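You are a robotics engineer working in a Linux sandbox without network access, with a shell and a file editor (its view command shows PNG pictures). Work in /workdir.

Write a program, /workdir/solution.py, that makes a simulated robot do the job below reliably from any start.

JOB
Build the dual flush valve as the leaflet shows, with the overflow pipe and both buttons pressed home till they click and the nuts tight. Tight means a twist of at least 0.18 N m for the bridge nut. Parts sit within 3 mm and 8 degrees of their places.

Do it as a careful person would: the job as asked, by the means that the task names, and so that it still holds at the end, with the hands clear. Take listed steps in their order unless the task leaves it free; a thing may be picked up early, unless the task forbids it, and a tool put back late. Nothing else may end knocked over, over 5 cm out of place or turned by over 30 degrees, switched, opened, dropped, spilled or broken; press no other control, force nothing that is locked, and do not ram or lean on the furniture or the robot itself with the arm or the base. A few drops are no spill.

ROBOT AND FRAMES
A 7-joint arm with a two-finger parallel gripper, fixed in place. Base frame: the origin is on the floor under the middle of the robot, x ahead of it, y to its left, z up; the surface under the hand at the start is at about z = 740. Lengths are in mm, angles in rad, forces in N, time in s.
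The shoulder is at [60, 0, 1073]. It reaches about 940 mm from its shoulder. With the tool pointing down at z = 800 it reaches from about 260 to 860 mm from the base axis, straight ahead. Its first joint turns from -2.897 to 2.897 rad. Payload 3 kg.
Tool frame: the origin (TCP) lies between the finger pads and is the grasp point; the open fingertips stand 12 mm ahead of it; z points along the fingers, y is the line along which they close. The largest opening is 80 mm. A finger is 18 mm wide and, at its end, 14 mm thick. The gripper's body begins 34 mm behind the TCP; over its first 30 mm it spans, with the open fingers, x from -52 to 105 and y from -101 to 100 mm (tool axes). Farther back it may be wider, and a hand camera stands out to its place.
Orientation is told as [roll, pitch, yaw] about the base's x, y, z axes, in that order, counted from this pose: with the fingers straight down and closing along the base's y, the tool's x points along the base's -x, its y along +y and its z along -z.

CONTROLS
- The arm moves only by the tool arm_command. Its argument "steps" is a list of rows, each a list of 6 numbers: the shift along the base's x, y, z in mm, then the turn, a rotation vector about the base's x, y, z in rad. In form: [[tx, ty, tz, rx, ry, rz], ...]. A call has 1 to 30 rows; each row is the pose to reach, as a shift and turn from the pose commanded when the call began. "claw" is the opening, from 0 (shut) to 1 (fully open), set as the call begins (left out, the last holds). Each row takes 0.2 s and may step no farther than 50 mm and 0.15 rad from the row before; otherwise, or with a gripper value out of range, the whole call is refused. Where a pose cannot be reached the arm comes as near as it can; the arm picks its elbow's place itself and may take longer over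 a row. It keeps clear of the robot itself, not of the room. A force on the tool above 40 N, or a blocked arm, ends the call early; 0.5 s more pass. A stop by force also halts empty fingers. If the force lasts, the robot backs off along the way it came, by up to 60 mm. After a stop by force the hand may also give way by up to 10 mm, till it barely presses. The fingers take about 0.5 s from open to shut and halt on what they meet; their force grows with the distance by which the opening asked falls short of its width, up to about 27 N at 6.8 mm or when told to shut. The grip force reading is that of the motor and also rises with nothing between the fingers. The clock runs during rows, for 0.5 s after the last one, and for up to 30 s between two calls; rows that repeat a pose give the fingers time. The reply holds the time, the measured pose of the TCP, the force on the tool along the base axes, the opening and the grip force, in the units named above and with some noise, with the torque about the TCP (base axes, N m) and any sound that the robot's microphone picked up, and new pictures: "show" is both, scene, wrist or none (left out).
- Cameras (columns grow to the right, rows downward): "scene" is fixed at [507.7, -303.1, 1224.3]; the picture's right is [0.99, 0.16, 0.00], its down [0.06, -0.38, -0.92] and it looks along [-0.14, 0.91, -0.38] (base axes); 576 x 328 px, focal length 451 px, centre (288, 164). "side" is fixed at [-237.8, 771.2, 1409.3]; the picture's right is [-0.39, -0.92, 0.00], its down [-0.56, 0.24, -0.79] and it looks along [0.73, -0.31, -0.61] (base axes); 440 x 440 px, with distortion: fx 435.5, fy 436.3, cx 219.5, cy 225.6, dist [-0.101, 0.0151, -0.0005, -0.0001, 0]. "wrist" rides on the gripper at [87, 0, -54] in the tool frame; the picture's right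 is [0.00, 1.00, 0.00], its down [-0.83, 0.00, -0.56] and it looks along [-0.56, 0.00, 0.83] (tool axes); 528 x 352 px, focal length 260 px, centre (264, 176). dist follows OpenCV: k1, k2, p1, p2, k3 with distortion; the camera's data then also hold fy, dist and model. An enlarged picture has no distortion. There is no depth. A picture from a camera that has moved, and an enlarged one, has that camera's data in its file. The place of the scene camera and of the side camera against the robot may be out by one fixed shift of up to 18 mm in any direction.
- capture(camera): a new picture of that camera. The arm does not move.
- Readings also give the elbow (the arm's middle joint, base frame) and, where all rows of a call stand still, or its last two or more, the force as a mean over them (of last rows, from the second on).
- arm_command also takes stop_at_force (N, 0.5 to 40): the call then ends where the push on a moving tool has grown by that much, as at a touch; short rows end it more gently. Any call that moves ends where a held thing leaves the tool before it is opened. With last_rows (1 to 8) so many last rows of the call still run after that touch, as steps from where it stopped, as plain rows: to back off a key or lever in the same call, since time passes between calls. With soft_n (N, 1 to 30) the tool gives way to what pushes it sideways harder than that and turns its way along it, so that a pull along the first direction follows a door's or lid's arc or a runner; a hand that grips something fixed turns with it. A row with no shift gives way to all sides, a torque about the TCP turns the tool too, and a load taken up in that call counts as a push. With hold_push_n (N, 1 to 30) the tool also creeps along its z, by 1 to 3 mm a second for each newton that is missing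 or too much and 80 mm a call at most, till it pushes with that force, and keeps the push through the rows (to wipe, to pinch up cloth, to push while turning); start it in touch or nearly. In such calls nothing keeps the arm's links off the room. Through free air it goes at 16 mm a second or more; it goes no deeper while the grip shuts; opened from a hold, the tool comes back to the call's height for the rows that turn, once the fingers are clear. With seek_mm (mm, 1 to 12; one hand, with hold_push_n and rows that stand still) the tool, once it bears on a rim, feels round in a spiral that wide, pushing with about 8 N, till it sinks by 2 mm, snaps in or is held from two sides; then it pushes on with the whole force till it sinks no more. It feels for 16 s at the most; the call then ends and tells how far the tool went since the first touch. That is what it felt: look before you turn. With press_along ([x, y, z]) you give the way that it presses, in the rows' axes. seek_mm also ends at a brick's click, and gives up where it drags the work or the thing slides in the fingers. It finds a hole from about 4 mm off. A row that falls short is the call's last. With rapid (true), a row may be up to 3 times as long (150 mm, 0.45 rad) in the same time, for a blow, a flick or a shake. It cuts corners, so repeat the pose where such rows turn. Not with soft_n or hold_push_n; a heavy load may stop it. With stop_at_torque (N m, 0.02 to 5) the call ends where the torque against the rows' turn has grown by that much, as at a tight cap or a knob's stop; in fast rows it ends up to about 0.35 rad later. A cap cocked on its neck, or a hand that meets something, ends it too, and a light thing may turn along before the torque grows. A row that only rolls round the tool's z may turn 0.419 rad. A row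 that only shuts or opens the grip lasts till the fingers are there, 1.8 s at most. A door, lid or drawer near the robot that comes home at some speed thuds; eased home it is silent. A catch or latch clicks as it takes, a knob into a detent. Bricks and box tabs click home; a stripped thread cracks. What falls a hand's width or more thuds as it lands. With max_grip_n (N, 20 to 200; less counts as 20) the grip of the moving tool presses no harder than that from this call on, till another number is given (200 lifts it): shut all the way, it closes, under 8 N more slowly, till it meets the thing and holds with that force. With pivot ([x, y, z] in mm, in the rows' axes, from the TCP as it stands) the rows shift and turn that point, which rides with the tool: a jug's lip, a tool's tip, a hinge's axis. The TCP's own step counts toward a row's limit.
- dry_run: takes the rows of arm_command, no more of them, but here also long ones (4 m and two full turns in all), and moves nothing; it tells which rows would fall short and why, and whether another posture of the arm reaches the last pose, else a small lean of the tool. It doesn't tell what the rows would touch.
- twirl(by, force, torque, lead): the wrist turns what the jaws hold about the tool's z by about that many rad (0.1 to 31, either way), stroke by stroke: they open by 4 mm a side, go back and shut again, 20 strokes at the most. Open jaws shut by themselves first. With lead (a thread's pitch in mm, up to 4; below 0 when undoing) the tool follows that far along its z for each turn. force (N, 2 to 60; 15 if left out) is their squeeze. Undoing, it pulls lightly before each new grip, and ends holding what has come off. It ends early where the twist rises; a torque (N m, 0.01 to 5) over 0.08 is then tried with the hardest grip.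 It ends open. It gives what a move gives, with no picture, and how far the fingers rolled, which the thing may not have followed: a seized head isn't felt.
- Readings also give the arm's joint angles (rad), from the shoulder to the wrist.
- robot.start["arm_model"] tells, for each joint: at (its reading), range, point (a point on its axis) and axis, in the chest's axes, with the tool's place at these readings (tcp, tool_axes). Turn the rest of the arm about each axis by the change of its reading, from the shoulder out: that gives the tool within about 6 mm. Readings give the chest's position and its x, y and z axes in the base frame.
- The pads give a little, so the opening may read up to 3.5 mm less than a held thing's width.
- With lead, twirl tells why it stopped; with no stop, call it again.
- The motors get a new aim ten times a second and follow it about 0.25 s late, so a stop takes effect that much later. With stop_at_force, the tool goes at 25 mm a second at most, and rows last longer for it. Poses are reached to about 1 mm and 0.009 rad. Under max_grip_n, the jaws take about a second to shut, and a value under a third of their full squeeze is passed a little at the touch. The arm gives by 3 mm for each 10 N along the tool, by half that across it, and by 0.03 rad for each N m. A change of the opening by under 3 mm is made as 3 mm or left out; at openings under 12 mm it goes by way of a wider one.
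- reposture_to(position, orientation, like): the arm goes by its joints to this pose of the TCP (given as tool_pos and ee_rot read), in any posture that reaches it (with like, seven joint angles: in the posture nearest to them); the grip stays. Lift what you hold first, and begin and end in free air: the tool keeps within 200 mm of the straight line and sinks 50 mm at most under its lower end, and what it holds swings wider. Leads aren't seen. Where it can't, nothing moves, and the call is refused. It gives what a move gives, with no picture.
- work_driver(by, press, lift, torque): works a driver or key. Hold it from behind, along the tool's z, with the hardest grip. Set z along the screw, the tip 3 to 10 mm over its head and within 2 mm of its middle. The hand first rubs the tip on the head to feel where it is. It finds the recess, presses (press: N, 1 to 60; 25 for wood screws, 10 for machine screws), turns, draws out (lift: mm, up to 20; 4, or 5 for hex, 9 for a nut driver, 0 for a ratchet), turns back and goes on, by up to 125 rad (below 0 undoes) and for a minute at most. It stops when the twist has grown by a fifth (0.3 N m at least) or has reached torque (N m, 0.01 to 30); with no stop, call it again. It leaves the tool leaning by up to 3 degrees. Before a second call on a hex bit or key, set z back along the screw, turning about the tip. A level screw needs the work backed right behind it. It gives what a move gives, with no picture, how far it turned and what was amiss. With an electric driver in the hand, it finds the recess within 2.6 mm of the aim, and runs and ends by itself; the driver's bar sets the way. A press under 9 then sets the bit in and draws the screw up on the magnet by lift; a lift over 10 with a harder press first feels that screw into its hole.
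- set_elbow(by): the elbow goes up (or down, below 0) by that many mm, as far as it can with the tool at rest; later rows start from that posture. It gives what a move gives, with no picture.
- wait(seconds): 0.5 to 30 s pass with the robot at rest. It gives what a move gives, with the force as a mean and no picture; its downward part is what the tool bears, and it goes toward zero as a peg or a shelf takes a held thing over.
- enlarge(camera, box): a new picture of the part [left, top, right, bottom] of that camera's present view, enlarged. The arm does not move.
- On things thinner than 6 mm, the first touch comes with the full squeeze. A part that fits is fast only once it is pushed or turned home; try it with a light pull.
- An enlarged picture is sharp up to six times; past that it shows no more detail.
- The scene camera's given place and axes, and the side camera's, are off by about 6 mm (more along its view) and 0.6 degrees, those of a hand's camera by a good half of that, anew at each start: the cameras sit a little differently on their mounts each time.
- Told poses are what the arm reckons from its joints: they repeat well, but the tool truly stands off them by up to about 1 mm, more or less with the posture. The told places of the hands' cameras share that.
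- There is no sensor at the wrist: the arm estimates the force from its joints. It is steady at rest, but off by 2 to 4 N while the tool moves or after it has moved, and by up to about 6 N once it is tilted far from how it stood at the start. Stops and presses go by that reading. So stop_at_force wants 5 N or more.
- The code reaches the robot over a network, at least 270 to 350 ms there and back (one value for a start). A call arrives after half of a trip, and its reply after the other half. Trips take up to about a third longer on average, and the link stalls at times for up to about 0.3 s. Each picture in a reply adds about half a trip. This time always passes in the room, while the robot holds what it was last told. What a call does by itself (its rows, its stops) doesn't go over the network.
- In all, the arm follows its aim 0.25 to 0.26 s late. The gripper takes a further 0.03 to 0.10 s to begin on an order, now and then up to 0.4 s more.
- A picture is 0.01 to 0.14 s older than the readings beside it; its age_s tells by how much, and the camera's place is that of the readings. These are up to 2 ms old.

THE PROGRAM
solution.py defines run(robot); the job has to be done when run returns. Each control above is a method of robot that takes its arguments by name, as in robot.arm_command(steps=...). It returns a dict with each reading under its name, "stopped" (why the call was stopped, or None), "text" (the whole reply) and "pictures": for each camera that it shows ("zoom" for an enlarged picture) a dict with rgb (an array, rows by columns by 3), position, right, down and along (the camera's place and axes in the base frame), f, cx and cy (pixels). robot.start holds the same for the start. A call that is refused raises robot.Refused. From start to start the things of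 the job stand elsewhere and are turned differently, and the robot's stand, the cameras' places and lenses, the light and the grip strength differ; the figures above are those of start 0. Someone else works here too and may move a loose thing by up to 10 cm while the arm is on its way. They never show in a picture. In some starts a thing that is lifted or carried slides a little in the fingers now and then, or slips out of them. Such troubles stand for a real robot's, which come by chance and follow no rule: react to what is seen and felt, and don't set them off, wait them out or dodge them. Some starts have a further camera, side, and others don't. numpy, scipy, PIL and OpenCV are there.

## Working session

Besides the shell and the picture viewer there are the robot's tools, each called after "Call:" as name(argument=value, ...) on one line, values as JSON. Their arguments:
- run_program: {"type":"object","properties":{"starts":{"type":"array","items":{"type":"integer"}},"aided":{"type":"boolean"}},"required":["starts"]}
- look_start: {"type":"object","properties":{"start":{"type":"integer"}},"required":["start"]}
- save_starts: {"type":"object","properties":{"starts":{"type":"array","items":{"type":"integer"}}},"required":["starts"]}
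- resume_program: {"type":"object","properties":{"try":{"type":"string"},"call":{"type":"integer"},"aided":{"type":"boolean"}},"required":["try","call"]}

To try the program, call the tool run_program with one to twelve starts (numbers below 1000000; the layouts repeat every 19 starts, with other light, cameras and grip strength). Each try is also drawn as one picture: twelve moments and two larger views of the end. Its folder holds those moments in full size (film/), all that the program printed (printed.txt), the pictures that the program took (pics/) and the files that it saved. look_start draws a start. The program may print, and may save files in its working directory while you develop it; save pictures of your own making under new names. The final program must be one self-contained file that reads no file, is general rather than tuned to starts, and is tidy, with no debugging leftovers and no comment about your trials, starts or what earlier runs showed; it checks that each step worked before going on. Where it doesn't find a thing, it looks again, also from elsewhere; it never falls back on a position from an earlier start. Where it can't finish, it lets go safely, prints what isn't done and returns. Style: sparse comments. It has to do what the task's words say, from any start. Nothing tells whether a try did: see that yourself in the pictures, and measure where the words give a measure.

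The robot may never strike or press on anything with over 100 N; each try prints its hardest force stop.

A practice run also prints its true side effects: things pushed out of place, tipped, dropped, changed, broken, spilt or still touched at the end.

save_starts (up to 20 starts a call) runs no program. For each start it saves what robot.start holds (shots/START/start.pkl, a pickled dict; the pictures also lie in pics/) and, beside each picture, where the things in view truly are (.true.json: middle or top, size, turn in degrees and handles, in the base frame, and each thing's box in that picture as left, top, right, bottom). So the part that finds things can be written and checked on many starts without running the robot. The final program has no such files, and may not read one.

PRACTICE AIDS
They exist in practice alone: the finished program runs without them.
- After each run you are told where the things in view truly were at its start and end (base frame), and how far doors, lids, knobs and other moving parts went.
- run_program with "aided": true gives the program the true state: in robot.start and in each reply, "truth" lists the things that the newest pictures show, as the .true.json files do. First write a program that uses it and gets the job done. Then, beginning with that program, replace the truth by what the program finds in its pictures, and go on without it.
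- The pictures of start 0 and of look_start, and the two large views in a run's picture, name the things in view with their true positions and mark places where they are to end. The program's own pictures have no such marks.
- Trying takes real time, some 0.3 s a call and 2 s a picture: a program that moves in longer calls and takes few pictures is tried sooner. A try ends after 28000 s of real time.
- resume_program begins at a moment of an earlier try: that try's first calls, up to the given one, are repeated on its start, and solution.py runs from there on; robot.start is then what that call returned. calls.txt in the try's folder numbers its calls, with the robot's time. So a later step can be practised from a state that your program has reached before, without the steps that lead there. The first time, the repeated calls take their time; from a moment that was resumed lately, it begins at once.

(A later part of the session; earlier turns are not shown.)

```bash
cd /workdir/dev; cat p4_arm.py p5_plan.py
```

```text
# ---------------------------------------------------------------- the arm

DOWNWARD = np.diag([-1.0, 1, -1])
LENS = vec(87, 0, -54)
LENS_AXES = np.array([[0, 1, 0], [-0.8274, 0, -0.5617], [-0.5617, 0, 0.8274]])
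UPPER_ARM, FOREARM, WRIST_OFFSET, HAND_LENGTH = 326.6, 392.8, 88.0, 207.0
SHOULDER_KINK, ELBOW_KINK = 0.2554, 0.2116
RULED_OUT = 1000.0


def bearing(v):
    return float(np.arctan2(v[1], v[0]))


def hand_attitude(yaw, lean=0.0, towards=0.0):
    """Fingers down and turned by yaw, then leant so that they point a little towards that bearing."""
    return turn(lean * heading(towards - np.pi / 2)) @ turn(Z * yaw) @ DOWNWARD


def posture(tool, shoulder):
    """The joint angles with the elbow straight up, the wrist's distance, the wrist and the elbow."""
    z = tool.axis
    d = tool.p - HAND_LENGTH * z - shoulder
    forearm = unit(unit(level(d)) - 0.6 * Z)
    for _ in range(8):
        across = unit(forearm - (forearm @ z) * z)
        wrist = d - WRIST_OFFSET * across
        out, stretch = unit(level(wrist)), norm(wrist)
        span, rise = min(max(stretch, 150), UPPER_ARM + FOREARM - 0.5), np.arcsin(wrist[2] / stretch)
        slope = rise - np.arccos((FOREARM ** 2 + span ** 2 - UPPER_ARM ** 2) / (2 * FOREARM * span)) - ELBOW_KINK
        last, forearm = forearm, np.cos(slope) * out + np.sin(slope) * Z
        if last @ forearm > 0.99999:
            break
    upper = rise + np.arccos((UPPER_ARM ** 2 + span ** 2 - FOREARM ** 2) / (2 * UPPER_ARM * span))
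    side, bend = np.cross(Z, out), np.cross(forearm, z)
    q2 = np.pi / 2 - upper - SHOULDER_KINK
    q7 = np.arctan2(across @ tool.R[:, 1], -across @ tool.R[:, 0])
    q = vec(bearing(out), q2, 0, np.pi / 2 - slope - q2, np.arctan2(np.cross(side, bend) @ forearm, side @ bend),
            angle(forearm, z), q7 - 2 * np.pi * (q7 > 2.36))
    elbow = UPPER_ARM * (np.cos(upper) * out + np.sin(upper) * Z)
    return q, stretch, shoulder + wrist, shoulder + elbow


def barrier(excess):
    """A cost that rules a thing out once the excess is above 0, yet shows the way back."""
    return RULED_OUT + 30 * excess if excess > 0 else 0.0


def strain(tool, shoulder):
    """How awkward the pose is for the arm."""
    q, stretch, _, _ = posture(tool, shoulder)
    nearest = norm(level(tool.out(LENS) - shoulder))
    wrist = min(max(0.15 - q[5], abs(q[4]) - 1.2), max(0.35 - q[5], abs(q[4]) - 1.9))
    excess = max((stretch - 707) / 3, (310 - nearest) / 5, 20 * max(q[3] - 2.85, wrist, abs(q[6] + 0.8) - 2.7))
    return (2 * abs(q[6] + 0.5) + 5 * abs(q[4]) + 0.3 * max(0, stretch - 680) + 30 * max(0, 0.4 - q[5])
            + 0.1 * max(0, 380 - nearest) + barrier(excess))


def course(a, b, shoulder, stride=45.0, twist=0.13):
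    """Poses from a to b, round the shoulder and within the range of the last joint."""
    def coordinates(pose):
        tilt, d = swing(-Z, pose.axis), pose.p - shoulder
        yaw = bearing((turn(-tilt) @ pose.R @ DOWNWARD)[:, 0])
        return np.r_[norm(level(d)), bearing(d), d[2], tilt, (yaw - bearing(d) + 2.36) % (2 * np.pi)]

    start, change = coordinates(a), coordinates(b) - coordinates(a)
    length = norm(change[:3] * [1, start[0] + max(0, change[0]), 1])
    n = int(np.ceil(max(length / stride, (norm(change[3:6]) + abs(change[6] + change[1])) / twist, 1)))
    poses = []
    for c in start + change * np.arange(1, n + 1)[:, None] / n:
        R = turn(c[3:6]) @ turn(Z * (c[6] + c[1] - 2.36)) @ DOWNWARD
        poses.append(Pose(shoulder + c[0] * heading(c[1]) + c[2] * Z, R))
    return poses


class Arm:
    """The robot in a frame of our choice. aim is the pose last commanded, tool the pose measured."""

    def __init__(self, robot):
        self.robot, self.frame, self.mount = robot, at(0, 0, 0), np.zeros(6)
        self.shoulder = vec(*robot.start["chest position"]) + robot.start["arm_model"]["point"][0]
        self.white = np.full(3, np.nan)
        self.clicks = 0
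        self.note(robot.start)

    def work_in(self, frame):
        back = frame.inverse()
        self.frame = self.frame * frame
        self.shoulder, self.aim, self.tool = back.out(self.shoulder), back * self.aim, back * self.tool

    def note(self, reply, aim=None):
        self.reply, self.width = reply, reply["width"]
        R = Rotation.from_euler("xyz", reply["ee_rot"]).as_matrix() @ DOWNWARD
        self.tool = self.frame.inverse() * Pose(vec(*reply["tool_pos"]), R)
        self.force = vec(*reply["contact_force"]) @ self.frame.R
        self.clicks += any(sound in str(reply.get("heard")) for sound in ("snap", "click"))
        self.aim = self.tool
        if aim is not None and not reply.get("stopped"):
            shift, twist = self.tool.p - aim.p, turn_of(self.tool.R @ aim.R.T)
            if norm(self.force) > 5:
                self.aim = aim
            elif norm(shift) < 2 and norm(twist) < 0.02:
                self.aim = aim.turned(0.4 * twist, aim.p).moved(0.4 * shift)
        return reply

    def rows(self, poses):
        return [list(self.frame.R @ (pose.p - self.aim.p)) + list(self.frame.R @ turn_of(pose.R @ self.aim.R.T))
                for pose in poses]

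    def move(self, goal, stride=45.0, **options):
        """Returns why the move was stopped, or None."""
        poses = course(self.aim, goal, self.shoulder, stride)
        for k in range(0, len(poses), 30):
            leg = poses[k:k + 30]
            if self.note(self.robot.arm_command(steps=self.rows(leg), **options), leg[-1])["stopped"]:
                break
        return self.reply["stopped"]

    def reach(self, goal):
        """A move in free air that is put right if it ends off the mark."""
        for _ in range(3):
            if self.move(goal) or norm(level(self.tool.p - goal.p)) < 0.4:
                break
        return self.reply["stopped"]

    def push(self, goal, force, stride=3.0, till_click=False):
        """Goes down to the goal step by step, giving way sideways where it meets resistance.
        Returns whether it got there (or heard the click) with no more than that force."""
        line, rest, clicks = goal.p.copy(), self.force[2], self.clicks
        inward = unit(level(self.shoulder - goal.p))
        for _ in range(60):
            lag = max(0.0, self.tool.p[2] - self.aim.p[2])
            if lag > 1.5:
                line[:2] = self.tool.p[:2]
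            line[2] = self.aim.p[2] - min(stride, self.tool.p[2] - goal.p[2] + 0.3)
            # Under an upward force the arm also yields outward.
            self.move(Pose(line + 0.25 * max(0.0, lag - 1) * inward, goal.R))
            if self.tool.p[2] < goal.p[2] + 0.6 or till_click and self.clicks > clicks:
                return True
            if self.reply["stopped"] or self.force[2] - rest > force:
                break
        return False

    def seek(self, force):
        """Feels round for the way in, and follows it down."""
        self.note(self.robot.arm_command(steps=[[0] * 6] * 3, hold_push_n=force, seek_mm=3,
                                         press_along=list(self.frame.R @ -Z)))

    def unload(self):
        if norm(self.tool.p - self.aim.p) > 1.5:
            self.move(self.tool)

    def grip(self, width, **options):
        self.note(self.robot.arm_command(steps=[[0] * 6] * 2, claw=min(width / 80, 1), **options), self.aim)

    def can_follow(self, poses):
        return not self.robot.dry_run(steps=self.rows(poses)).get("would fall short")

    def straighten(self):
        """Brings the elbow back on top if it has wandered; wants free air."""
        q = posture(self.tool, self.shoulder)[0]
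        q[0] += bearing(self.frame.R[:, 0])
        if np.abs(q - self.reply["joint angles"]).max() > 0.5:
            with suppress(self.robot.Refused):
                self.note(self.robot.reposture_to(position=list(self.reply["tool_pos"]),
                                                  orientation=list(self.reply["ee_rot"]), like=list(q)))

    def view(self, picture):
        view = View(picture, self.frame, self.mount, [self.tool.out(box.corners) for box in fingers(self.width)])
        view.white = self.white
        return view

    def enlarged(self, box):
        return self.robot.enlarge(camera="wrist", box=[int(edge) for edge in box])["pictures"]["zoom"]

    def look(self, point=None, radius=None):
        """The hand camera's whole view, or that of a ball round the point."""
        if point is None:
            return self.view(self.enlarged((0, 0, 528, 352)))
        q = turn(self.mount[3:]).T @ (LENS_AXES @ (self.tool.into(point) - LENS) - self.mount[:3])
        half = vec(3, 2) * np.clip(round(130 * radius / q[2]), 15, 88)
        middle = np.clip(np.round(260 * q[:2] / q[2]) + [264, 176], half, [528, 352] - half)
        view = self.view(self.enlarged(np.r_[middle - half, middle + half]))
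        view.white = self.white * [1, 1, np.nan]
        return view

    def panorama(self):
        return self.view(stitched(self.enlarged((0, 0, 528, 352)), [self.enlarged(box) for box in TILES]))


def facing(point, R, distance):
    """The tool's pose with the point in the middle of the hand camera's view."""
    return Pose(point - R @ (LENS + distance * LENS_AXES[2]), R)


# ---------------------------------------------------------------- planning

HAND = [Box((-25, 25), (-102, 102), (-64, -34)), Box((-32, 32), (-102, 102), (-100, -64)),
        Box((-53, -25), (-20, 20), (-88, -35)), Box((68, 106), (-15, 15), (-78, -35)),
        Box((25, 76), (-9, 9), (-96, -56)), Box((-46, 46), (-46, 46), (-230, -100))]
HAND_SKIN = np.vstack([box.skin(14) for box in HAND[:4]])
PALM, ARM_RADIUS = 34.0, 62.0
# Room left for whatever stands beside the board.
KEEP_OUT = np.vstack([Box((side * x, side * 480), (-210, 150), (z - 1, z)).skin(12)
                      for side in (1, -1) for x, z in ((348, 42), (392, 72))])
FIXTURE = np.vstack([BLOCK.skin(4), PEG.skin(4)])
STAND_SKIN = np.vstack([piece.skin(4) for piece in WHOLE_STAND.pieces])
LEAFLET_SKIN = LEAFLET.pieces[0].skin(8)
STANDOFF, HOVER, EASY = 50.0, 22.0, 55.0
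SPOTS = np.array([(x, y, 0.0) for x in range(-280, 281, 20) for y in range(-150, 51, 20)])


@cache
def finger_skin(width):
    return np.vstack([box.skin(4) for box in fingers(width)[::3]] + [box.corners for box in fingers(width)])


@cache
def hand_bounds(width):
    boxes = fingers(width)[:3] + HAND
    return np.array([[box.lo, box.hi] for box in boxes], np.float32).transpose(1, 2, 0)[..., None]


def height(P):
    return float((P[:, 2] - floor(P)).min())


class Room:
    """What the hand must keep clear of."""

    def __init__(self, shoulder, *clouds):
        self.shoulder, self.points = shoulder, np.vstack(clouds)
        self.columns = np.ascontiguousarray(self.points.T, np.float32)

    def gap(self, tool, width, load=None, most=12.0):
        """The least distance of the hand and of what it holds from the room, up to most."""
        P = tool.R.T.astype(np.float32) @ (self.columns - tool.p[:, None].astype(np.float32))
        gap = most
        if load is not None:
            close = np.abs(P - load.centre[:, None].astype(np.float32)).max(0) < load.shape.reach + most
            gap = load.distance(P[:, close].T).min(initial=gap)
        x, y, z = P[0], np.abs(P[1], out=P[1]), P[2]
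        body = (z < most - PALM) & (y < 102 + most) & ((abs(x) < 53 + most) | (abs(x - 53) < 53 + most) & (y < 30))
        P = P[:, body | (z < 12 + most) & (abs(x) < 11 + most) & (y < width / 2 + 26 + most)]
        lo, hi = hand_bounds(round(width))
        d = np.maximum(lo - P[:, None], P[:, None] - hi)
        return float((np.sqrt((np.maximum(d, 0) ** 2).sum(0)) + np.minimum(d.max(0), 0)).min(initial=gap))

    def arm_gap(self, tool):
        _, _, wrist, elbow = posture(tool, self.shoulder)
        joints = np.float32([wrist, 0.8 * wrist + 0.2 * elbow, tool.p - HAND_LENGTH * tool.axis])
        return min(((self.columns - p[:, None]) ** 2).sum(0).min() for p in joints) ** 0.5 - ARM_RADIUS

    def cost(self, poses, width, least=1.8, enough=np.inf):
        """How tight and how awkward these poses are; the reckoning ends early at enough."""
        cost = strain(poses[0], self.shoulder) + 0.5 * angle(poses[0].axis, -Z) / DEG
        gap = min(8.0, height(poses[0].out(HAND_SKIN)) - 0.5)

        def total():
            return cost + 90 / max(gap, least) + barrier(least - gap)

        for pose in poses:
            if total() >= enough:
                return total()
            gap = self.gap(pose, width, most=gap)
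        far = strain(poses[-1], self.shoulder)
        return total() + (far if far > RULED_OUT else 0) + barrier(-self.arm_gap(poses[0]) / 3)

    def route(self, start, goal, width, load=None):
        """The corners of the lowest free way up, across and down, or None."""
        for lift in range(0, 300, 15):
            z = max(start.p[2], goal.p[2]) + lift
            a, b = (pose.moved(Z * (z - pose.p[2])) for pose in (start, goal))
            way = course(a, b, self.shoulder, 14, 0.1)
            margin = 14 if lift else max(6, min(self.gap(pose, width, load, 15) for pose in (start, goal)) - 1)
            if all(self.gap(pose, width, load, margin) >= margin and height(pose.out(HAND_SKIN)) > 20
                   for pose in way[::5] + way):
                return [a, b, goal]
        return None


@dataclass
class Grasp:
    tool: Pose
    girth: float
    width: float
    cost: float

    @property
    def before(self):
        return self.tool.moved(-STANDOFF * self.tool.axis)


# A hold is told by: spin about the part's axis, pitch against it, skew, height on the part,
# shift across and between the pads, and the spare opening. A pitch of None takes the part by its ends.
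HOLD_PLAY = vec(4 * DEG, 3 * DEG, 3 * DEG, 2, 1.2, 0.7, 1)


def holds(part, pose):
    low, high = part.band
    spins = np.arange(0, 360, 10) * DEG + bearing(pose.R[2]) if part.shape.round else (0, np.pi)
    heights = np.arange(max((low + high) / 2, high - 11), low + 2, -max(8, (high - low) / 4))
    for size in range(0, 181, 5):
        for pitch, z, spin in product({size, -size}, heights if size else [part.grip - 3], spins):
            yield False, vec(spin, pitch * DEG, 0, z, 0, 0, 14)
    if part.shape is ROD:
        for spin, pitch in product(spins, (0, np.pi)):
            yield True, vec(spin, pitch, 0, part.shape.middle[2], 0, 0, 14)


def judge(room, part, pose, by_ends, hold, enough, most):
    """The grasp for that hold, with the cost of taking it and of what is then left to do."""
    spin, pitch, skew, z, across, between, spare = hold
    R = pose.R @ turn(Z * spin) @ DOWNWARD @ turn(Y * pitch if not by_ends else X * np.pi / 2 * np.cos(pitch))
    R = R @ turn(Z * skew)
    roll, girth = abs(R[2, 1]), part.shape.hi[2] if by_ends else part.girth
    if R[2, 2] > -0.6 or roll > 0.42 or abs(skew) > 9 * DEG or not 5 <= spare <= 14:
        return None
    centre = pose.out(part.shape.middle if by_ends else Z * z)
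    width = girth + round(spare)
    tool = Pose(centre + R @ vec(across, between, -3), R)
    cost = 20 * roll + 2 * abs(skew) / DEG + 3 * abs(between) + abs(across) + 0.1 * max(0, part.grip - z)
    fits = may_fit(part, tool.inverse() * pose)
    cost += 1.2 * angle(tool.axis, -pose.axis) / DEG if fits and part.shape is not ROD else 0
    left = 0 if fits else 50
    if left >= most or cost + left + 16 + 0.5 * angle(tool.axis, -Z) / DEG >= enough:
        return None
    tool = tool.moved(Z * max(0.0, 1.9 - min(height(tool.out(finger_skin(w))) for w in (width, girth))))
    left = effort(part, tool.inverse() * pose, girth)
    if left >= most:
        return None
    line = centre + grid(2, 1, R[:, 0], R[:, 2])[::3] if by_ends else pose.out(np.outer(np.arange(*part.band) + 0.5, Z))
    x, _, z = tool.into(line).T
    covered = ((abs(x) < 7) & (z > -5) & (z < 10.5)).sum()
    own = Room(room.shoulder, pose.out(part.shape.points)).gap(tool, width, most=6)
    cost += left + 60 / np.clip(covered, 1, 12) + barrier(5 - covered) + 12 / max(own, 1) + barrier(1.2 - own)
    way = [tool.moved(d) for d in (0 * Z, 15 * Z, 35 * Z, -20 * tool.axis, -STANDOFF * tool.axis)]
    return Grasp(tool, girth, width, cost + room.cost(way, width, enough=enough - cost))


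def plan(room, part, pose, most=np.inf):
    """The best grasp of the part with less than that effort left after it, or None."""
    found = []
    for by_ends, hold in holds(part, pose):
        best = found[0][0].cost if found else np.inf
        grasp = judge(room, part, pose, by_ends, hold, best if best < EASY else np.inf, most)
        if grasp is not None:
            found = sorted(found + [(grasp, by_ends, hold)], key=lambda f: f[0].cost)[:12]
    chance = np.random.default_rng(0)
    for k, (grasp, by_ends, hold) in enumerate(found if found and found[0][0].cost >= EASY else ()):
        for size in np.linspace(1.5, 0.3, 150):
            trial = hold + size * HOLD_PLAY * chance.normal(size=7) * (chance.random(7) < 0.5)
            trial[6] = min(trial[6], 14) if grasp.cost < RULED_OUT else chance.uniform(5, 14)
            better = judge(room, part, pose, by_ends, trial, grasp.cost, most)
            if better is not None and better.cost < grasp.cost:
                grasp, hold = better, trial
        found[k] = grasp, by_ends, hold
    for grasp in sorted((f[0] for f in found), key=lambda g: g.cost):
        held = grasp.tool.inverse() * pose
        if grasp.cost < RULED_OUT and (not may_fit(part, held) or fitting(room, part, held)):
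            return grasp
    return None


def may_fit(part, held):
    """Whether the part can go to its place as it is held; held is its pose in the tool's frame."""
    return angle(held.axis, -Z) < DEG * {ROD: 52, NUT: 3, PIPE: 11, BRIDGE: 11}.get(part.shape, 16)


def fitting(room, part, held):
    """The best pose in which to let the part go at its place, or None."""
    best = RULED_OUT, None
    for spin in np.arange(0, 360, 6 if part.shape.round else 180) * DEG if may_fit(part, held) else ():
        tool = part.place * at(0, 0, 0, spin) * held.inverse()
        if not part.seat.p[:2].any():
            tip = tool.into(VALVE.pose.out(Z * part.tip))[2] - 11 * np.sin(angle(tool.axis, -Z))
            tool = tool.moved(Z * max(0, 4 - PALM - tip) / -tool.axis[2])
        rise = part.tip + HOVER - (tool * held).p[2]
        cost = room.cost([tool.moved(Z * z) for z in np.linspace(0, rise, 5)], part.girth + 8, 2.0, best[0])
        best = min(best, (cost, tool), key=lambda option: option[0])
    return best[1]


def release(part, held, girth, lying):
    """How to hold the tool over level ground so that the part, let go, comes to rest upright or lying.
    Returns the tool's pose and the angle that the part has left to fall, or None."""
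    squat = part.shape.hi[2] < part.girth
    slack = DEG * (14 if lying else 26 if part.shape is NUT else 34 if squat else 8 if part.shape is not ROD else 1)
    axis = DOWNWARD @ held.axis
    fault = swing(axis, unit(level(axis)) if lying else Z)
    for left in np.arange(max(0, norm(fault) - 48 * DEG), min(slack, norm(fault)) + 1e-6, 3 * DEG):
        R = turn(fault - unit(fault) * left) @ DOWNWARD
        load = Body(part.shape, Pose(0 * Z, R) * held)
        tool = Pose(-Z * load.points[:, 2].min() - level(load.centre), R)
        if tool.out(finger_skin(girth + 8))[:, 2].min() > 1 and tool.out(HAND_SKIN)[:, 2].min() > 4:
            return tool, left
    return None


def effort(part, held, girth):
    """What is still to do with the part held so, in the units of Room.cost."""
    if may_fit(part, held):
        return 0.0
    upright = part.shape is not ROD and release(part, held, girth, False)
    if upright:
        return 50 + upright[1] / DEG
    if part.shape.round and part.shape is not SEAL and release(part, held, girth, True):
        return 80 if part.shape is ROD else 150
    return np.inf


def open_spots(room, radius):
    """Places on the board with the most room round them, in easy reach."""
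    things = room.points[room.points[:, 2] > 2, :2]
    free = np.array([np.hypot(*(things - spot[:2]).T).min() for spot in SPOTS])
    merit = np.minimum(free, 110) - 0.3 * abs(np.hypot(*(SPOTS - room.shoulder)[:, :2].T) - 590)
    spots = []
    for k in np.argsort(-merit):
        if free[k] > radius + 15 and all(norm(SPOTS[k] - spot) > 70 for spot in spots):
            spots.append(SPOTS[k])
    return spots[:6]


def setting_down(room, part, held, girth, aside=False):
    """The tool's pose for setting the part down so that it can be taken better, and where it will rest."""
    for lying in (False, True) if part.shape is not ROD or aside else (True,):
        way = release(part, held, girth, lying)
        if way is None:
            continue
        poses = [at(*spot, yaw) * way[0] for spot in open_spots(room, part.shape.reach)
                 for yaw in np.arange(0, 360, 30) * DEG]
        costs = [room.cost([pose, pose.moved(Z * 40)], girth + 8, 1.0) + 0.2 * k for k, pose in enumerate(poses)]
        best, found = (np.inf, None), 0
        for k in np.argsort(costs)[:20]:
            if costs[k] > RULED_OUT or found > 3 * lying:
                break
            load = poses[k] * held
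            R = turn(swing(load.axis, unit(level(load.axis)) if lying else Z)) @ load.R
            rest = centred(part.shape, resting(part.shape, R, load.out(part.shape.middle)[None])[0], R).pose
            grasp = plan(room, part, rest, 79 if lying and part.shape is not ROD else 1)
            if grasp is not None:
                found += 1
                best = min(best, (grasp.cost + costs[k], (poses[k], rest)), key=lambda option: option[0])
        if found:
            return best[1]
    return None
```

```bash
cd /workdir/dev; cat p6_job.py p7_work.py dbg.py; cat ../solution.py; cat g0.py par.sh
```

```text
# ---------------------------------------------------------------- the job

TABLE_HEIGHT = 740.0
# Round the stand, for calibration: yaw and lean in degrees, distance.
ORBIT = (-60, 0, 300), (-15, 15, 330), (30, -10, 260), (75, 0, 340), (120, 15, 280), (165, 20, 270)
# Over the board, for the survey: the camera's place, yaw and lean in degrees.
STATIONS = ([(vec(x, -220, 330), 90, -10) for x in (-220, 0, 220)]
            + [(vec(x, 100, 390), 260, 20) for x in (200, 0, -200)])
SEARCH_ORDER = "green", "blue", "gold", "black", "grey", "white", "chrome"


class Trouble(Exception):
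    pass


class Scene:
    """Where things are, and the looking that finds it out."""

    def __init__(self, arm):
        self.arm, self.parts = arm, kit()
        VALVE.pose = ORIGIN
        self.fixed = [VALVE, Body(Shape(BLOCK), ORIGIN)]
        self.fixed_points = None
        self.parts[0].pose = SEAL_REST

    def bodies(self, without=None):
        return self.fixed + [part.body for part in self.parts if part.pose is not None and part is not without]

    def room(self, without=None):
        parts = [body.points for body in self.bodies(without)[len(self.fixed):]]
        return Room(self.arm.shoulder, self.fixed_points, VALVE.pose.out(STAND_SKIN), *parts)

    def travel(self, goal, carried=None, held=None):
        arm = self.arm
        load = Body(carried.shape, held) if carried else None
        way = self.room(carried).route(arm.aim, goal, arm.width, load)
        if way is None:
            raise Trouble("there is no free way")
        for pose in way:
            if norm(pose.p - arm.aim.p) + 100 * norm(pose.R - arm.aim.R) > 0.5 and arm.move(pose):
                raise Trouble(f"the arm stopped on its way: {arm.reply['stopped']}")

    def find_jig(self):
        arm = self.arm
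        ahead = bearing(arm.tool.p - arm.shoulder)
        for swivel, yaw in product(vec(0, -35, 35) * DEG, vec(0, -50, 50, -100, 100) * DEG):
            spot = level(arm.shoulder) + 460 * heading(ahead + swivel) + (TABLE_HEIGHT + 390) * Z
            arm.move(Pose(spot, hand_attitude(ahead + swivel + yaw)))
            score, jig = find_stand(arm.look(), TABLE_HEIGHT - TABLE_TOP)
            if score > 0.35:
                arm.mount[:] = 0
                jig, score = calibrate(self.orbit(jig.out(85 * Z)), jig, arm.mount)
                if score > LIKELY:
                    arm.work_in(jig)
                    self.fixed_points = np.vstack([FIXTURE, KEEP_OUT])
                    return
        raise Trouble("the valve stand is nowhere to be seen")

    def orbit(self, point):
        arm, views = self.arm, []
        out = bearing(point - arm.shoulder)
        for yaw, lean, distance in ORBIT:
            for more in range(0, 31, 10):
                R = hand_attitude(out + yaw * DEG, (lean + more) * DEG, out)
                pose = facing(point, R, distance)
                pose = facing(point, R, distance + 1.3 * max(0, point[2] + 125 - pose.p[2]))
                if strain(pose, arm.shoulder) < RULED_OUT:
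                    arm.move(pose)
                    views.append(arm.look(point, 80))
                    break
        return views

    def overview(self):
        arm, views = self.arm, []
        for spot, yaw, lean in STATIONS:
            out = bearing(spot - arm.shoulder)
            R = hand_attitude(min(yaw * DEG, out + 185 * DEG), lean * DEG, out)
            poses = [Pose(spot - R @ LENS + shift * heading(out), R) for shift in sorted(range(-150, 151, 15), key=abs)]
            self.travel(next((pose for pose in poses if strain(pose, arm.shoulder) < RULED_OUT), poses[0]))
            arm.straighten()
            views.append(arm.panorama())
            views[-1].white = board_tone(views[-1])
        arm.white = np.median([view.white for view in views], 0) * [1, 1, np.nan]
        return views

    def survey(self):
        """Looks the whole board over and finds every loose part that isn't where it was."""
        views = self.overview()
        if len(self.fixed) < 3:
            score, leaflet = find_leaflet(views)
            self.fixed.append(Body(LEAFLET, leaflet))
            self.fixed_points = np.vstack([FIXTURE, KEEP_OUT[~bare_table(views, KEEP_OUT)], leaflet.out(LEAFLET_SKIN)])
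        loose = [part for part in self.parts if not part.fitted]
        for part in loose:
            if part.pose is not None and settle(views, part, part.body, self.screens(part, views))[0] < LIKELY:
                part.pose = None
        loose.sort(key=lambda part: (SEARCH_ORDER.index(part.colour), -part.shape.reach))
        for tilts in (0,), (35, 90):
            for part in loose:
                if part.pose is None:
                    self.search(part, views, tilts)

    def screens(self, part, views):
        return near(self.bodies(part), part.body.centre, views, part.shape.reach)

    def search(self, part, views, tilts):
        known = self.bodies()
        for _, seed in candidates(views, part, tilts, known):
            score, body = identify(views, part, seed, known)
            if score < 0.2:
                continue
            if score < SURE or body.pose.axis[2] < 0.9999 or not on_level(body):
                score, body = identify(self.close_ups(body, part), part, body, known)
            if score > SURE and not overlaps(body, known):
                part.pose = body.pose
                return

    def vantages(self, body, part, count):
        """Poses from which the body shows well, from different sides."""
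        shoulder, room, centre = self.arm.shoulder, self.room(), body.centre
        out = bearing(centre - shoulder)
        options = []
        for yaw in np.arange(-105, 176, 35) * DEG:
            poses = [facing(centre, hand_attitude(out + yaw, lean * DEG, out), distance)
                     for distance in (240, 300, 380) for lean in (0, 12, -12, 24)]
            costs = [strain(pose, shoulder) + 0.8 * k for k, pose in enumerate(poses)]
            for k in np.argsort(costs):
                pose = poses[k]
                if costs[k] < RULED_OUT and room.gap(pose, 80, most=25) >= 25 and room.arm_gap(pose) > 10:
                    eye = pose.out(LENS)
                    P = body.edges(eye)[0][::3]
                    hidden = np.any([b.hides(P, eye) for b in self.bodies(part)], 0).mean()
                    options.append((costs[k] + 60 * hidden, yaw, pose))
                    break
        chosen = []
        while options and len(chosen) < count:
            _, yaw, pose = min(options, key=lambda option: option[0])
            chosen.append(pose)
            options = [option for option in options if abs(option[1] - yaw) > 50 * DEG]
        return chosen

    def close_ups(self, body, part, count=2):
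        views = []
        for pose in self.vantages(body, part, count):
            self.travel(pose)
            views.append(self.arm.look(body.centre, body.shape.reach + 22))
        return views

    def locate(self, part):
        """Brings the part's pose up to date, looking everywhere if it has gone."""
        for _ in range(3):
            if part.pose is not None:
                views = self.close_ups(part.body, part)
                score, body = settle(views, part, part.body, self.screens(part, views))
                if score < SURE:
                    score, body = identify(views, part, part.body, self.bodies(part))
                part.pose = body.pose if score > SURE else None
            if part.pose is not None:
                return
            self.survey()
        raise Trouble(f"the {part.name} is nowhere to be seen")


def bare_table(views, P):
    """Under which of the points some view shows the table and nothing on it."""
    bare = np.zeros(len(P), bool)
    patches = level(P)[:, None] + TABLE_TOP * Z + grid(24, 12)
    for view in views:
        hits = gather(view.cache["paper"], 1, view.pixel(patches.reshape(-1, 3)), np.zeros((1, 2)))
        bare |= hits.reshape(len(P), -1).mean(1) > 0.9
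    return bare


def play_in_hand(tool, sideways):
    """How a thing may move between the pads: it sags, swings, and only by sideways does more than that."""
    _, y, _ = tool.R.T
    sag = unit(Z - (Z @ y) * y)
    shifts, turns = [1.5 * sag, 0.7 * y, sideways * np.cross(y, sag)], [0.02 * y, 0.01 * np.cross(y, sag)]
    return np.vstack([np.c_[shifts, np.zeros((3, 3))], np.c_[np.zeros((2, 3)), turns]])


def lined_up(part, tool, held, place):
    """The tool's pose, changed as little as may be, that holds the part straight over the place."""
    load = tool * held
    fault = swing(load.axis, Z)
    if not part.shape.round:
        fault += Z * np.arctan(np.tan(bearing(place.R[:, 0]) - bearing(load.R[:, 0])))
    return tool.turned(fault, load.p).moved(level(place.p - load.p))


def raised(tool, held, z):
    """The tool's pose with the foot of the held part at that height."""
    return tool.moved(Z * (z - (tool * held).p[2]))


class Fitter:
    def __init__(self, robot):
        self.robot, self.arm = robot, Arm(robot)
        self.scene = Scene(self.arm)

    def take(self, part, grasp):
        """Picks the part up; returns its pose in the tool's frame."""
        arm, scene = self.arm, self.scene
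        arm.grip(grasp.width)
        scene.travel(grasp.before)
        views = [arm.look(part.body.centre, part.shape.reach + 12)]
        screens = scene.screens(part, views)
        body = refine(views, part.body, play((2, 2, 0.05)), (2, 1.2, 0.7, 0.5), screens)
        if belief(views, part, body, screens) < LIKELY:
            raise Trouble(f"the {part.name} has moved")
        tool = grasp.tool.moved(body.centre - part.body.centre)
        part.pose = body.pose
        arm.move(tool.moved(-22 * tool.axis), stride=15)
        arm.move(tool, stride=3, stop_at_force=8)
        if norm(arm.tool.p - tool.p) > 3:
            raise Trouble(f"the fingers met something by the {part.name}")
        arm.grip(0)
        if abs(arm.width - grasp.girth + 1) > 3.5:
            raise Trouble(f"the fingers missed the {part.name}")
        held = arm.tool.inverse() * part.pose
        if arm.move(arm.aim.moved(30 * Z), stride=10):
            raise Trouble(f"the {part.name} didn't come along")
        return self.sight_held(part, held.moved(-Y * held.out(part.shape.middle)[1]))

    def sight_held(self, part, held):
        tool = self.arm.tool
        body = Body(part.shape, tool * held)
        view = self.arm.look(body.centre, part.shape.reach + 10)
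        self.keep('held', view, part, body)
        body = refine([view], body, play_in_hand(tool, 0.02), (2, 1.2, 0.7, 0.4, 0.3))
        self.dbg('held', view, part, body, agreement(view, body), (tool.inverse() * body.pose).p - held.p, (tool.inverse() * body.pose).axis - held.axis)
        return tool.inverse() * body.pose

    def sight_place(self, part, held):
        """Where the part has to go, as seen from above it."""
        arm = self.arm
        fitted = [p.body for p in self.scene.parts if p.fitted and p is not part.onto]
        screens = [Body(part.shape, arm.tool * held), *fitted]
        view = arm.look()
        seen = refine([view], Body(STAND, VALVE.pose), play((1, 1, 0.05), yaw=0.01), (3, 2, 1.2, 0.7), screens)
        self.dbg('stand', view, part, seen, agreement(view, seen, screens), seen.pose.p - VALVE.pose.p, bearing(seen.pose.R[:, 0]))
        VALVE.pose = Pose(level(seen.pose.p), seen.pose.R)
        if part.onto is None:
            return part.place
        view = arm.look(level(part.place.p) + Z * part.tip, 40)
        seen = refine([view], part.onto.body, play((0.3, 0.3, 0.05), yaw=0.003), (1.5, 1.0, 0.6, 0.4), screens)
        self.dbg('onto', view, part, seen, agreement(view, seen, screens), seen.pose.p - part.onto.place.p)
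        return seen.pose * part.onto.seat.inverse() * part.seat

    def put_on(self, part, held):
        arm, scene = self.arm, self.scene
        tool = fitting(scene.room(part), part, held)
        scene.travel(raised(tool, held, part.tip + HOVER), part, held)
        held = self.sight_held(part, held)
        tool = lined_up(part, tool, held, self.sight_place(part, held))
        arm.reach(raised(tool, held, part.tip + 4))
        print('above err', (arm.tool.p - tool.p)[:2].round(2))
        if part.shape is NUT:
            tool = tool.moved(8 * Z)
        tight = part.shape in (SEAL, TUBE)
        ok = arm.push(tool, 36 if tight else 7)
        print('down err', ok, (arm.tool.p - tool.p).round(2), 'foot', (arm.tool * held).p[2].round(1), part.tip, arm.force)
        if not tight and arm.tool.p[2] > tool.p[2] + 4:
            arm.unload()
            arm.seek(8)
            print('seek err', (arm.tool.p - tool.p).round(2), 'foot', (arm.tool * held).p[2].round(1), arm.force)
        if part.shape is TUBE:
            arm.push(arm.tool.moved(-3 * Z), 30)
        if part.clicks:
            clicks = arm.clicks
            arm.push(arm.tool.moved(-6 * Z), 26, till_click=True)
            print('clicks', arm.clicks - clicks, 'foot', (arm.tool * held).p[2].round(1), arm.force)
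        arm.unload()
        if part.shape is NUT:
            for _ in range(4):
                r = arm.note(self.robot.twirl(by=31, force=15, torque=0.27, lead=2))
                print('foot', (arm.tool * held).p.round(1), arm.tool.R[:, 0])
                if 'twist' in r['text']:
                    break
        arm.grip(part.girth + 8)
        arm.move(arm.aim.moved(45 * Z))
        return held
"""Development wrapper: logs calls and saves overlays."""
import lib, pickle, time, cv2, numpy as np
from lib import *
np.set_printoptions(precision=2, suppress=True, linewidth=200)
class Spy:
    def __init__(s, robot): s.r=robot; s.start=robot.start; s.Refused=robot.Refused; s.n=0; s.loud=False; s.truth={}; s.t=0; s.take(robot.start)
    def take(s,r):
        s.t=r.get('t',s.t)
        for t in r.get('truth') or []: s.truth[t['name']]=t
    def __getattr__(s,name):
        def call(**kw):
            r=getattr(s.r,name)(**kw); s.n+=1; s.take(r)
            if name not in ('enlarge','capture','dry_run'):
                known=('t','tool_pos','ee_rot','contact_force','ft_torque','width','finger_force','joint angles','elbow','joints allow a turn about the tool\'s z of','chest position','chest axes','stops so far')
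                extra=[l for l in r['text'].split('\n') if l.split(':')[0] not in known]
                if s.loud or extra and not all(e.startswith('mean force') for e in extra) or r.get('stopped'):
                    print('  #%d %s'%(s.n,name),{k:v for k,v in kw.items() if k!='steps'},'F',r['contact_force'],'T',r['ft_torque'],'w',r['width'],r['finger_force'],[e[:200] if 'as much as was asked' not in e else e[:17] for e in extra])
            return r
        return call
def overlay(view,bodies,name):
    im=cv2.resize(view.rgb[...,::-1].copy(),None,fx=1,fy=1)
    for b,col in zip(bodies,[(0,0,255),(0,255,0),(255,0,255),(0,255,255)]*9):
        for u,v in view.outline(b)[1]:
            if 0<=u<im.shape[1]-1 and 0<=v<im.shape[0]-1: im[int(round(v)),int(round(u))]=col
    cv2.imwrite(name,im)
def state(scene):
    a=scene.arm
    return dict(valve=(VALVE.pose.p,VALVE.pose.R),frame=(a.frame.p,a.frame.R),mount=a.mount.copy(),white=a.white,fixed=scene.fixed_points,leaf=(scene.fixed[2].pose.p,scene.fixed[2].pose.R),parts=[(None if p.pose is None else (p.pose.p,p.pose.R),p.fitted) for p in scene.parts])
def restore(scene,S):
    a=scene.arm; a.work_in(Pose(*S['frame'])); a.mount[:]=S['mount']; a.white=S['white']; VALVE.pose=Pose(*S['valve']) if 'valve' in S else ORIGIN; scene.fixed_points=S['fixed']; scene.fixed.append(Body(LEAFLET,Pose(*S['leaf'])))
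    for p,(pose,f) in zip(scene.parts,S['parts']): p.pose=pose and Pose(*pose); p.fitted=f
def show(scene):
    for p in scene.parts: print('  ',p.name,None if p.pose is None else (p.body.centre.round(1),round(angle(p.pose.axis,Z)/DEG)))

def resume(robot,path):
    """A Fitter in the state saved at path."""
    robot=Spy(robot); r=dict(robot.wait(seconds=0.5)); r['arm_model']={'point':[[60.,0,0]]}; robot.start=r
    f=Fitter(robot); restore(f.scene,pickle.load(open(path,'rb'))); robot.n+=int(path.split('state')[1][:-4]); return robot,f

def hooks(f):
    arm=f.arm; sc=f.scene; f.kept=[]
    def dbg(tag,view,part,seen,*a):
        print(tag,*[np.array(x) for x in a]); overlay(view,[seen],'%s%d_%d.png'%(tag,sc.parts.index(part),f.robot.n))
    def keep(tag,view,part,body):
        f.kept.append(dict(tag=tag,n=f.robot.n,k=sc.parts.index(part),view={k:v for k,v in view.__dict__.items() if k!='cache'},pose=(body.pose.p,body.pose.R),tool=(arm.tool.p,arm.tool.R),width=arm.width,valve=(VALVE.pose.p,VALVE.pose.R)))
    f.dbg=dbg; f.keep=keep
def thaw(d):
    v=View.__new__(View); v.__dict__.update(d); v.cache={}; return v
import sys; sys.path.insert(0,'/workdir/dev')
from dbg import *
def run(robot):
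    robot=Spy(robot); f=Fitter(robot); sc=f.scene; arm=f.arm; hooks(f); t0=time.time()
    sc.find_jig(); print('jig',arm.frame.p,arm.mount)
    sc.survey(); pickle.dump(state(sc),open('state%d.pkl'%robot.n,'wb'))
    try:
      for part in sc.parts:
        for k in range(5):
          try:
            print('==',part.name,robot.n,round(time.time()-t0))
            sc.locate(part); g=plan(sc.room(part),part,part.pose)
            held=f.take(part,g)
            held=f.put_on(part,held); break
          except Trouble as e:
            print(e, arm.tool.p); arm.grip(max(arm.width,g.width)); arm.move(arm.aim.moved(40*Z))
        part.pose=part.place; part.fitted=True
        v=arm.look(part.body.centre,part.shape.reach+20); f.keep('placed',v,part,part.body); t=robot.truth[part.name.replace(' button',' flush button').replace('left ','').replace('right ','')]; print('true',arm.frame.into(t['centre'])-part.body.centre)
        pickle.dump(state(sc),open('state%d.pkl'%robot.n,'wb'))
    finally:
      pickle.dump(f.kept,open('kept.pkl','wb'))
      sys.stdout.write('.'*3000+'\n')
from lib import *
from data import *
import time,sys
cal=pickle.load(open('cal.pkl','rb')); LF=pickle.load(open('leaf.pkl','rb'))
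for s in map(int,sys.argv[1:]):
    K=truth(s); sh=Pose(*cal[s][:2]).into([60,0,1073]); leaf=Pose(*LF[s]).moved(3*Z); t0=time.time(); line=[]
    for p in K:
        room=Room(sh,FIXTURE,STAND_SKIN,KEEP_OUT[(KEEP_OUT[:,0]<0)|(KEEP_OUT[:,1]<45)],leaf.out(LEAFLET_SKIN),*[q.body.points for q in K if q is not p]); txt=p.name.split()[0][0]+p.name.split()[-1][:3]+':'; pose=p.pose
        if pose.axis[2]>.999 and p.shape is not SEAL: pose=Pose(vec(*pose.p[:2],0 if pose.p[2]>-4 else -9),pose.R)
        for n in range(4):
            g=plan(room,p,pose)
            if not g: txt+='FAIL'; break
            held=g.tool.inverse()*pose; sl=angle(held.axis,-Z)
            txt+='[l%.0f p%.0f g%.0f c%.0f%s]'%(angle(g.tool.axis,-Z)/DEG,sl/DEG,room.gap(g.tool,g.width),g.cost,' ax'*bool(g.girth!=p.girth)) if sl>.05 or g.cost>45 or txt[-1]!=':' else ''
            if fitting(room,p,held): break
            r=setting_down(room,p,held,g.girth)
            if not r: txt+='NOSET'; break
            tool,pose=r
            txt+='>(%.0f,%.0f l%.0f t%.0f)'%(*pose.p[:2],angle(tool.axis,-Z)/DEG,angle((tool*held).axis,Z)/DEG)
        p.pose=p.place; p.fitted=True
        if txt[-1]!=':': line.append(txt)
    print('%2d'%s,'%2.0fs'%(time.time()-t0),*line,flush=True)
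export OMP_NUM_THREADS=1 OPENBLAS_NUM_THREADS=1
(timeout 540 python3 $1 0 2 4 6 8 10 12 14 16 18 > /tmp/a.txt 2>&1 & timeout 540 python3 $1 1 3 5 7 9 11 13 15 17 > /tmp/b.txt 2>&1; wait); sort -n -s /tmp/a.txt /tmp/b.txt
```

```bash
cd /workdir/runs; ls | tail -5; for d in 021_start6 021_start8; do echo == $d; grep -v '^\.\.\.\.' $d/printed.txt | cut -c1-260; ls $d | tr '\n' ' '; done; cat ../dev/data.py
```

```text
018_start3
019_start3
020_start3
021_start6
021_start8
== 021_start6
jig [479.35 578.27 748.39] [-1.68  1.26  8.01  0.   -0.    0.01]
== flush seal 89 111
held [0.78 0.76] [ 0.05  0.5  -0.46] [-0.02 -0.    0.  ]
held [0.74 0.82] [0.04 1.1  2.43] [ 0. -0. -0.]
stand [0.83 0.83] [-0.14 -0.54 -0.01] -0.004106988272040447
above err [0.22 0.27]
down err True [-0.77  0.27  0.49] foot 60.8 100.0 [-1.05 -2.2   8.4 ]
true [ 0.08  1.52 34.61]
== lift tube 132 181
Traceback (most recent call last):
  File "solution.py", line 13, in run
    held=f.take(part,g)
  File "/workdir/dev/lib.py", line 1484, in take
    arm.grip(grasp.width)
             ^^^^^^^^^^^
AttributeError: 'NoneType' object has no attribute 'width'
calls.txt film film.png held0_106.png held0_110.png kept.pkl pics printed.txt solution.py stand0_111.png state132.pkl state89.pkl == 021_start8
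jig [408.43 506.32 748.46] [ 1.07 -1.02  7.29  0.    0.01 -0.  ]
== flush seal 124 148
held [0.72 0.76] [ 0.06 -0.6  -0.5 ] [-0.02  0.    0.  ]
held [0.64 0.74] [-0.    0.04 -0.14] [ 0.  0. -0.]
stand [0.78 0.84] [0.2  0.8  0.03] -0.001355264612799276
above err [-0.11 -0.01]
down err True [-0.95  1.41 -0.7 ] foot 63.0 100.0 [-0.08 -2.05 16.1 ]
true [-0.98  0.8  34.54]
== lift tube 168 224
held [0.81 0.78] [ 0.19 -0.61 -0.21] [-0. -0. -0.]
held [0.78 0.78] [0.52 0.63 1.15] [-0.01 -0.    0.  ]
stand [0.67 0.79] [-0.09 -0.19  0.01] -0.0011709545566026644
above err [-0.15  0.13]
down err True [-0.64  0.76  0.59] foot 33.9 100.0 [ 0.2  -2.33 18.5 ]
true [-0.89  0.99  1.04]
== ballast ring 223 346
the fingers missed the ballast ring [-101.88 -110.91   14.14]
== ballast ring 237 362
held [0.66 0.82] [ 0.06 -0.69 -0.15] [-0.01 -0.    0.  ]
held [0.69 0.83] [-0.    0.28  0.4 ] [ 0. -0. -0.]
stand [0.71 0.79] [-0.14  0.44  0.02] -0.0013398764969082407
onto [0.67 0.69] [-0.07  0.48  0.02]
above err [ 0.07 -0.18]
down err True [-0.64 -0.18  0.12] foot 70.9 114.5 [ 0.71 -0.43  0.2 ]
true [-1.45  1.26  0.94]
== large float 337 468
held [0.67 0.79] [ 0.13 -0.23 -0.72] [-0.01 -0.    0.  ]
held [0.68 0.79] [ 0.01 -0.19  0.64] [-0. -0.  0.]
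stand [0.74 0.78] [0.15 0.17 0.02] 0.00022899427750615564
onto [0.85 0.48] [-0.08  0.14  0.01]
above err [-0.29  0.1 ]
down err True [-0.15 -0.32 -0.55] foot 59.1 114.5 [-1.06  0.36  0.6 ]
true [-1.6   1.09  1.44]
== small float 384 542
held [0.6  0.79] [ 0.09 -0.47  0.18] [-0.01  0.    0.  ]
held [0.6  0.79] [-0.04  0.03 -0.12] [ 0. -0. -0.]
stand [0.7  0.65] [ 0.   -0.14  0.01] -0.0013663649822884625
onto [0.57 0.41] [-0.02  0.33  0.01]
above err [-0.57  0.1 ]
down err False [0.14 0.1  0.6 ] foot 76.8 114.5 [0.92 0.91 6.6 ]
true [-0.9   0.51  1.44]
== overflow pipe 429 619
held [0.71 0.51] [-0.57 -0.64 -0.99] [0.01 0.   0.  ]
held [0.65 0.51] [ 0.29  0.21 -0.47] [-0.01 -0.01 -0.  ]
stand [0.72 0.53] [0.36 0.05 0.02] -8.52977027771434e-05
above err [-0.05 -0.6 ]
down err False [0.38 0.67 1.83] foot 18.4 33.6 [-0.08 -0.92 10.1 ]
  #463 arm_command {} F [-3.0, -2.4, 18.6] T [-0.2, 0.12, 0.07] w 23.0 30.9 ['heard: snap']
clicks 1 foot 17.5 [-0.44 -3.82 18.6 ]
true [-1.01  0.78  0.94]
== valve bridge 467 678
held [0.96 0.63] [ 0.02 -0.75  0.21] [-0.  0. -0.]
held [0.93 0.64] [-0.    0.56 -0.34] [-0. -0.  0.]
stand [0.79 0.18] [-0.85  0.29  0.  ] 0.00015448220291924274
above err [-0.51  0.31]
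down err False [-0.51 -0.12  0.88] foot 135.5 165.0 [-0.99  0.29  6.9 ]
true [-0.42  0.17  1.24]
== left bridge nut 509 734
held [0.89 0.8 ] [ 0.08  0.11 -0.49] [-0.01  0.    0.  ]
Traceback (most recent call last):
  File "solution.py", line 14, in run
    held=f.put_on(part,held); break
  File "/workdir/dev/lib.py", line 1533, in put_on
    scene.travel(raised(tool, held, part.tip + HOVER), part, held)
                 ~~~~~~^^^^^^^^^^^^^^^^^^^^^^^^^^^^^^
  File "/workdir/dev/lib.py", line 1473, in raised
    return tool.moved(Z * (z - (tool * held).p[2]))
           ^^^^^^^^^^
AttributeError: 'NoneType' object has no attribute 'moved'
calls.txt film film.png held0_141.png held0_145.png held1_183.png held1_187.png held2_311.png held2_315.png held3_353.png held3_357.png held4_400.png held4_403.png held5_445.png held5_448.png held6_484.png held6_487.png held7_524.png kept.pkl onto2_317.png onto3_359.png onto4_405.png pics printed.txt solution.py stand0_146.png stand1_188.png stand2_316.png stand3_358.png stand4_404.png stand5_449.png stand6_488.png state124.pkl state168.pkl state223.pkl state337.pkl state384.pkl state429.pkl state467.pkl state509.pkl import pickle,glob,numpy as np
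def load(s): return pickle.load(open(glob.glob(f'/workdir/runs/00[89]_start{s}/log.pkl')[0],'rb'))
def pics(L,tag): return [r for r in L if r.get('tag')==tag]
import cv2
def stations(s):
    import lib
    L=load(s); cal=pickle.load(open('/workdir/dev/cal.pkl','rb')); J=lib.Pose(*cal[s][:2]); m=cal[s][2]; out=[]
    F=pics(L,'fwdfull')+pics(L,'revfull'); T=pics(L,'fwd')+pics(L,'rev')
    for k,f in enumerate(F):
        pic=lib.stitched(f['pictures']['zoom'],[t['pictures']['zoom'] for t in T[4*k:4*k+4]])
        tool=J.inverse()*lib.Pose(f['p'],f['R'])
        out.append(lib.View(pic,J,m,[tool.out(b.corners) for b in lib.fingers(80)]))
    return out
def truth(s):
    import lib
    G=pickle.load(open('/workdir/dev/gt.pkl','rb'))[s]; K=lib.kit()
    for p in K: p.pose=lib.Pose(*G[p.name.replace(' button',' flush button')])
    return K
```

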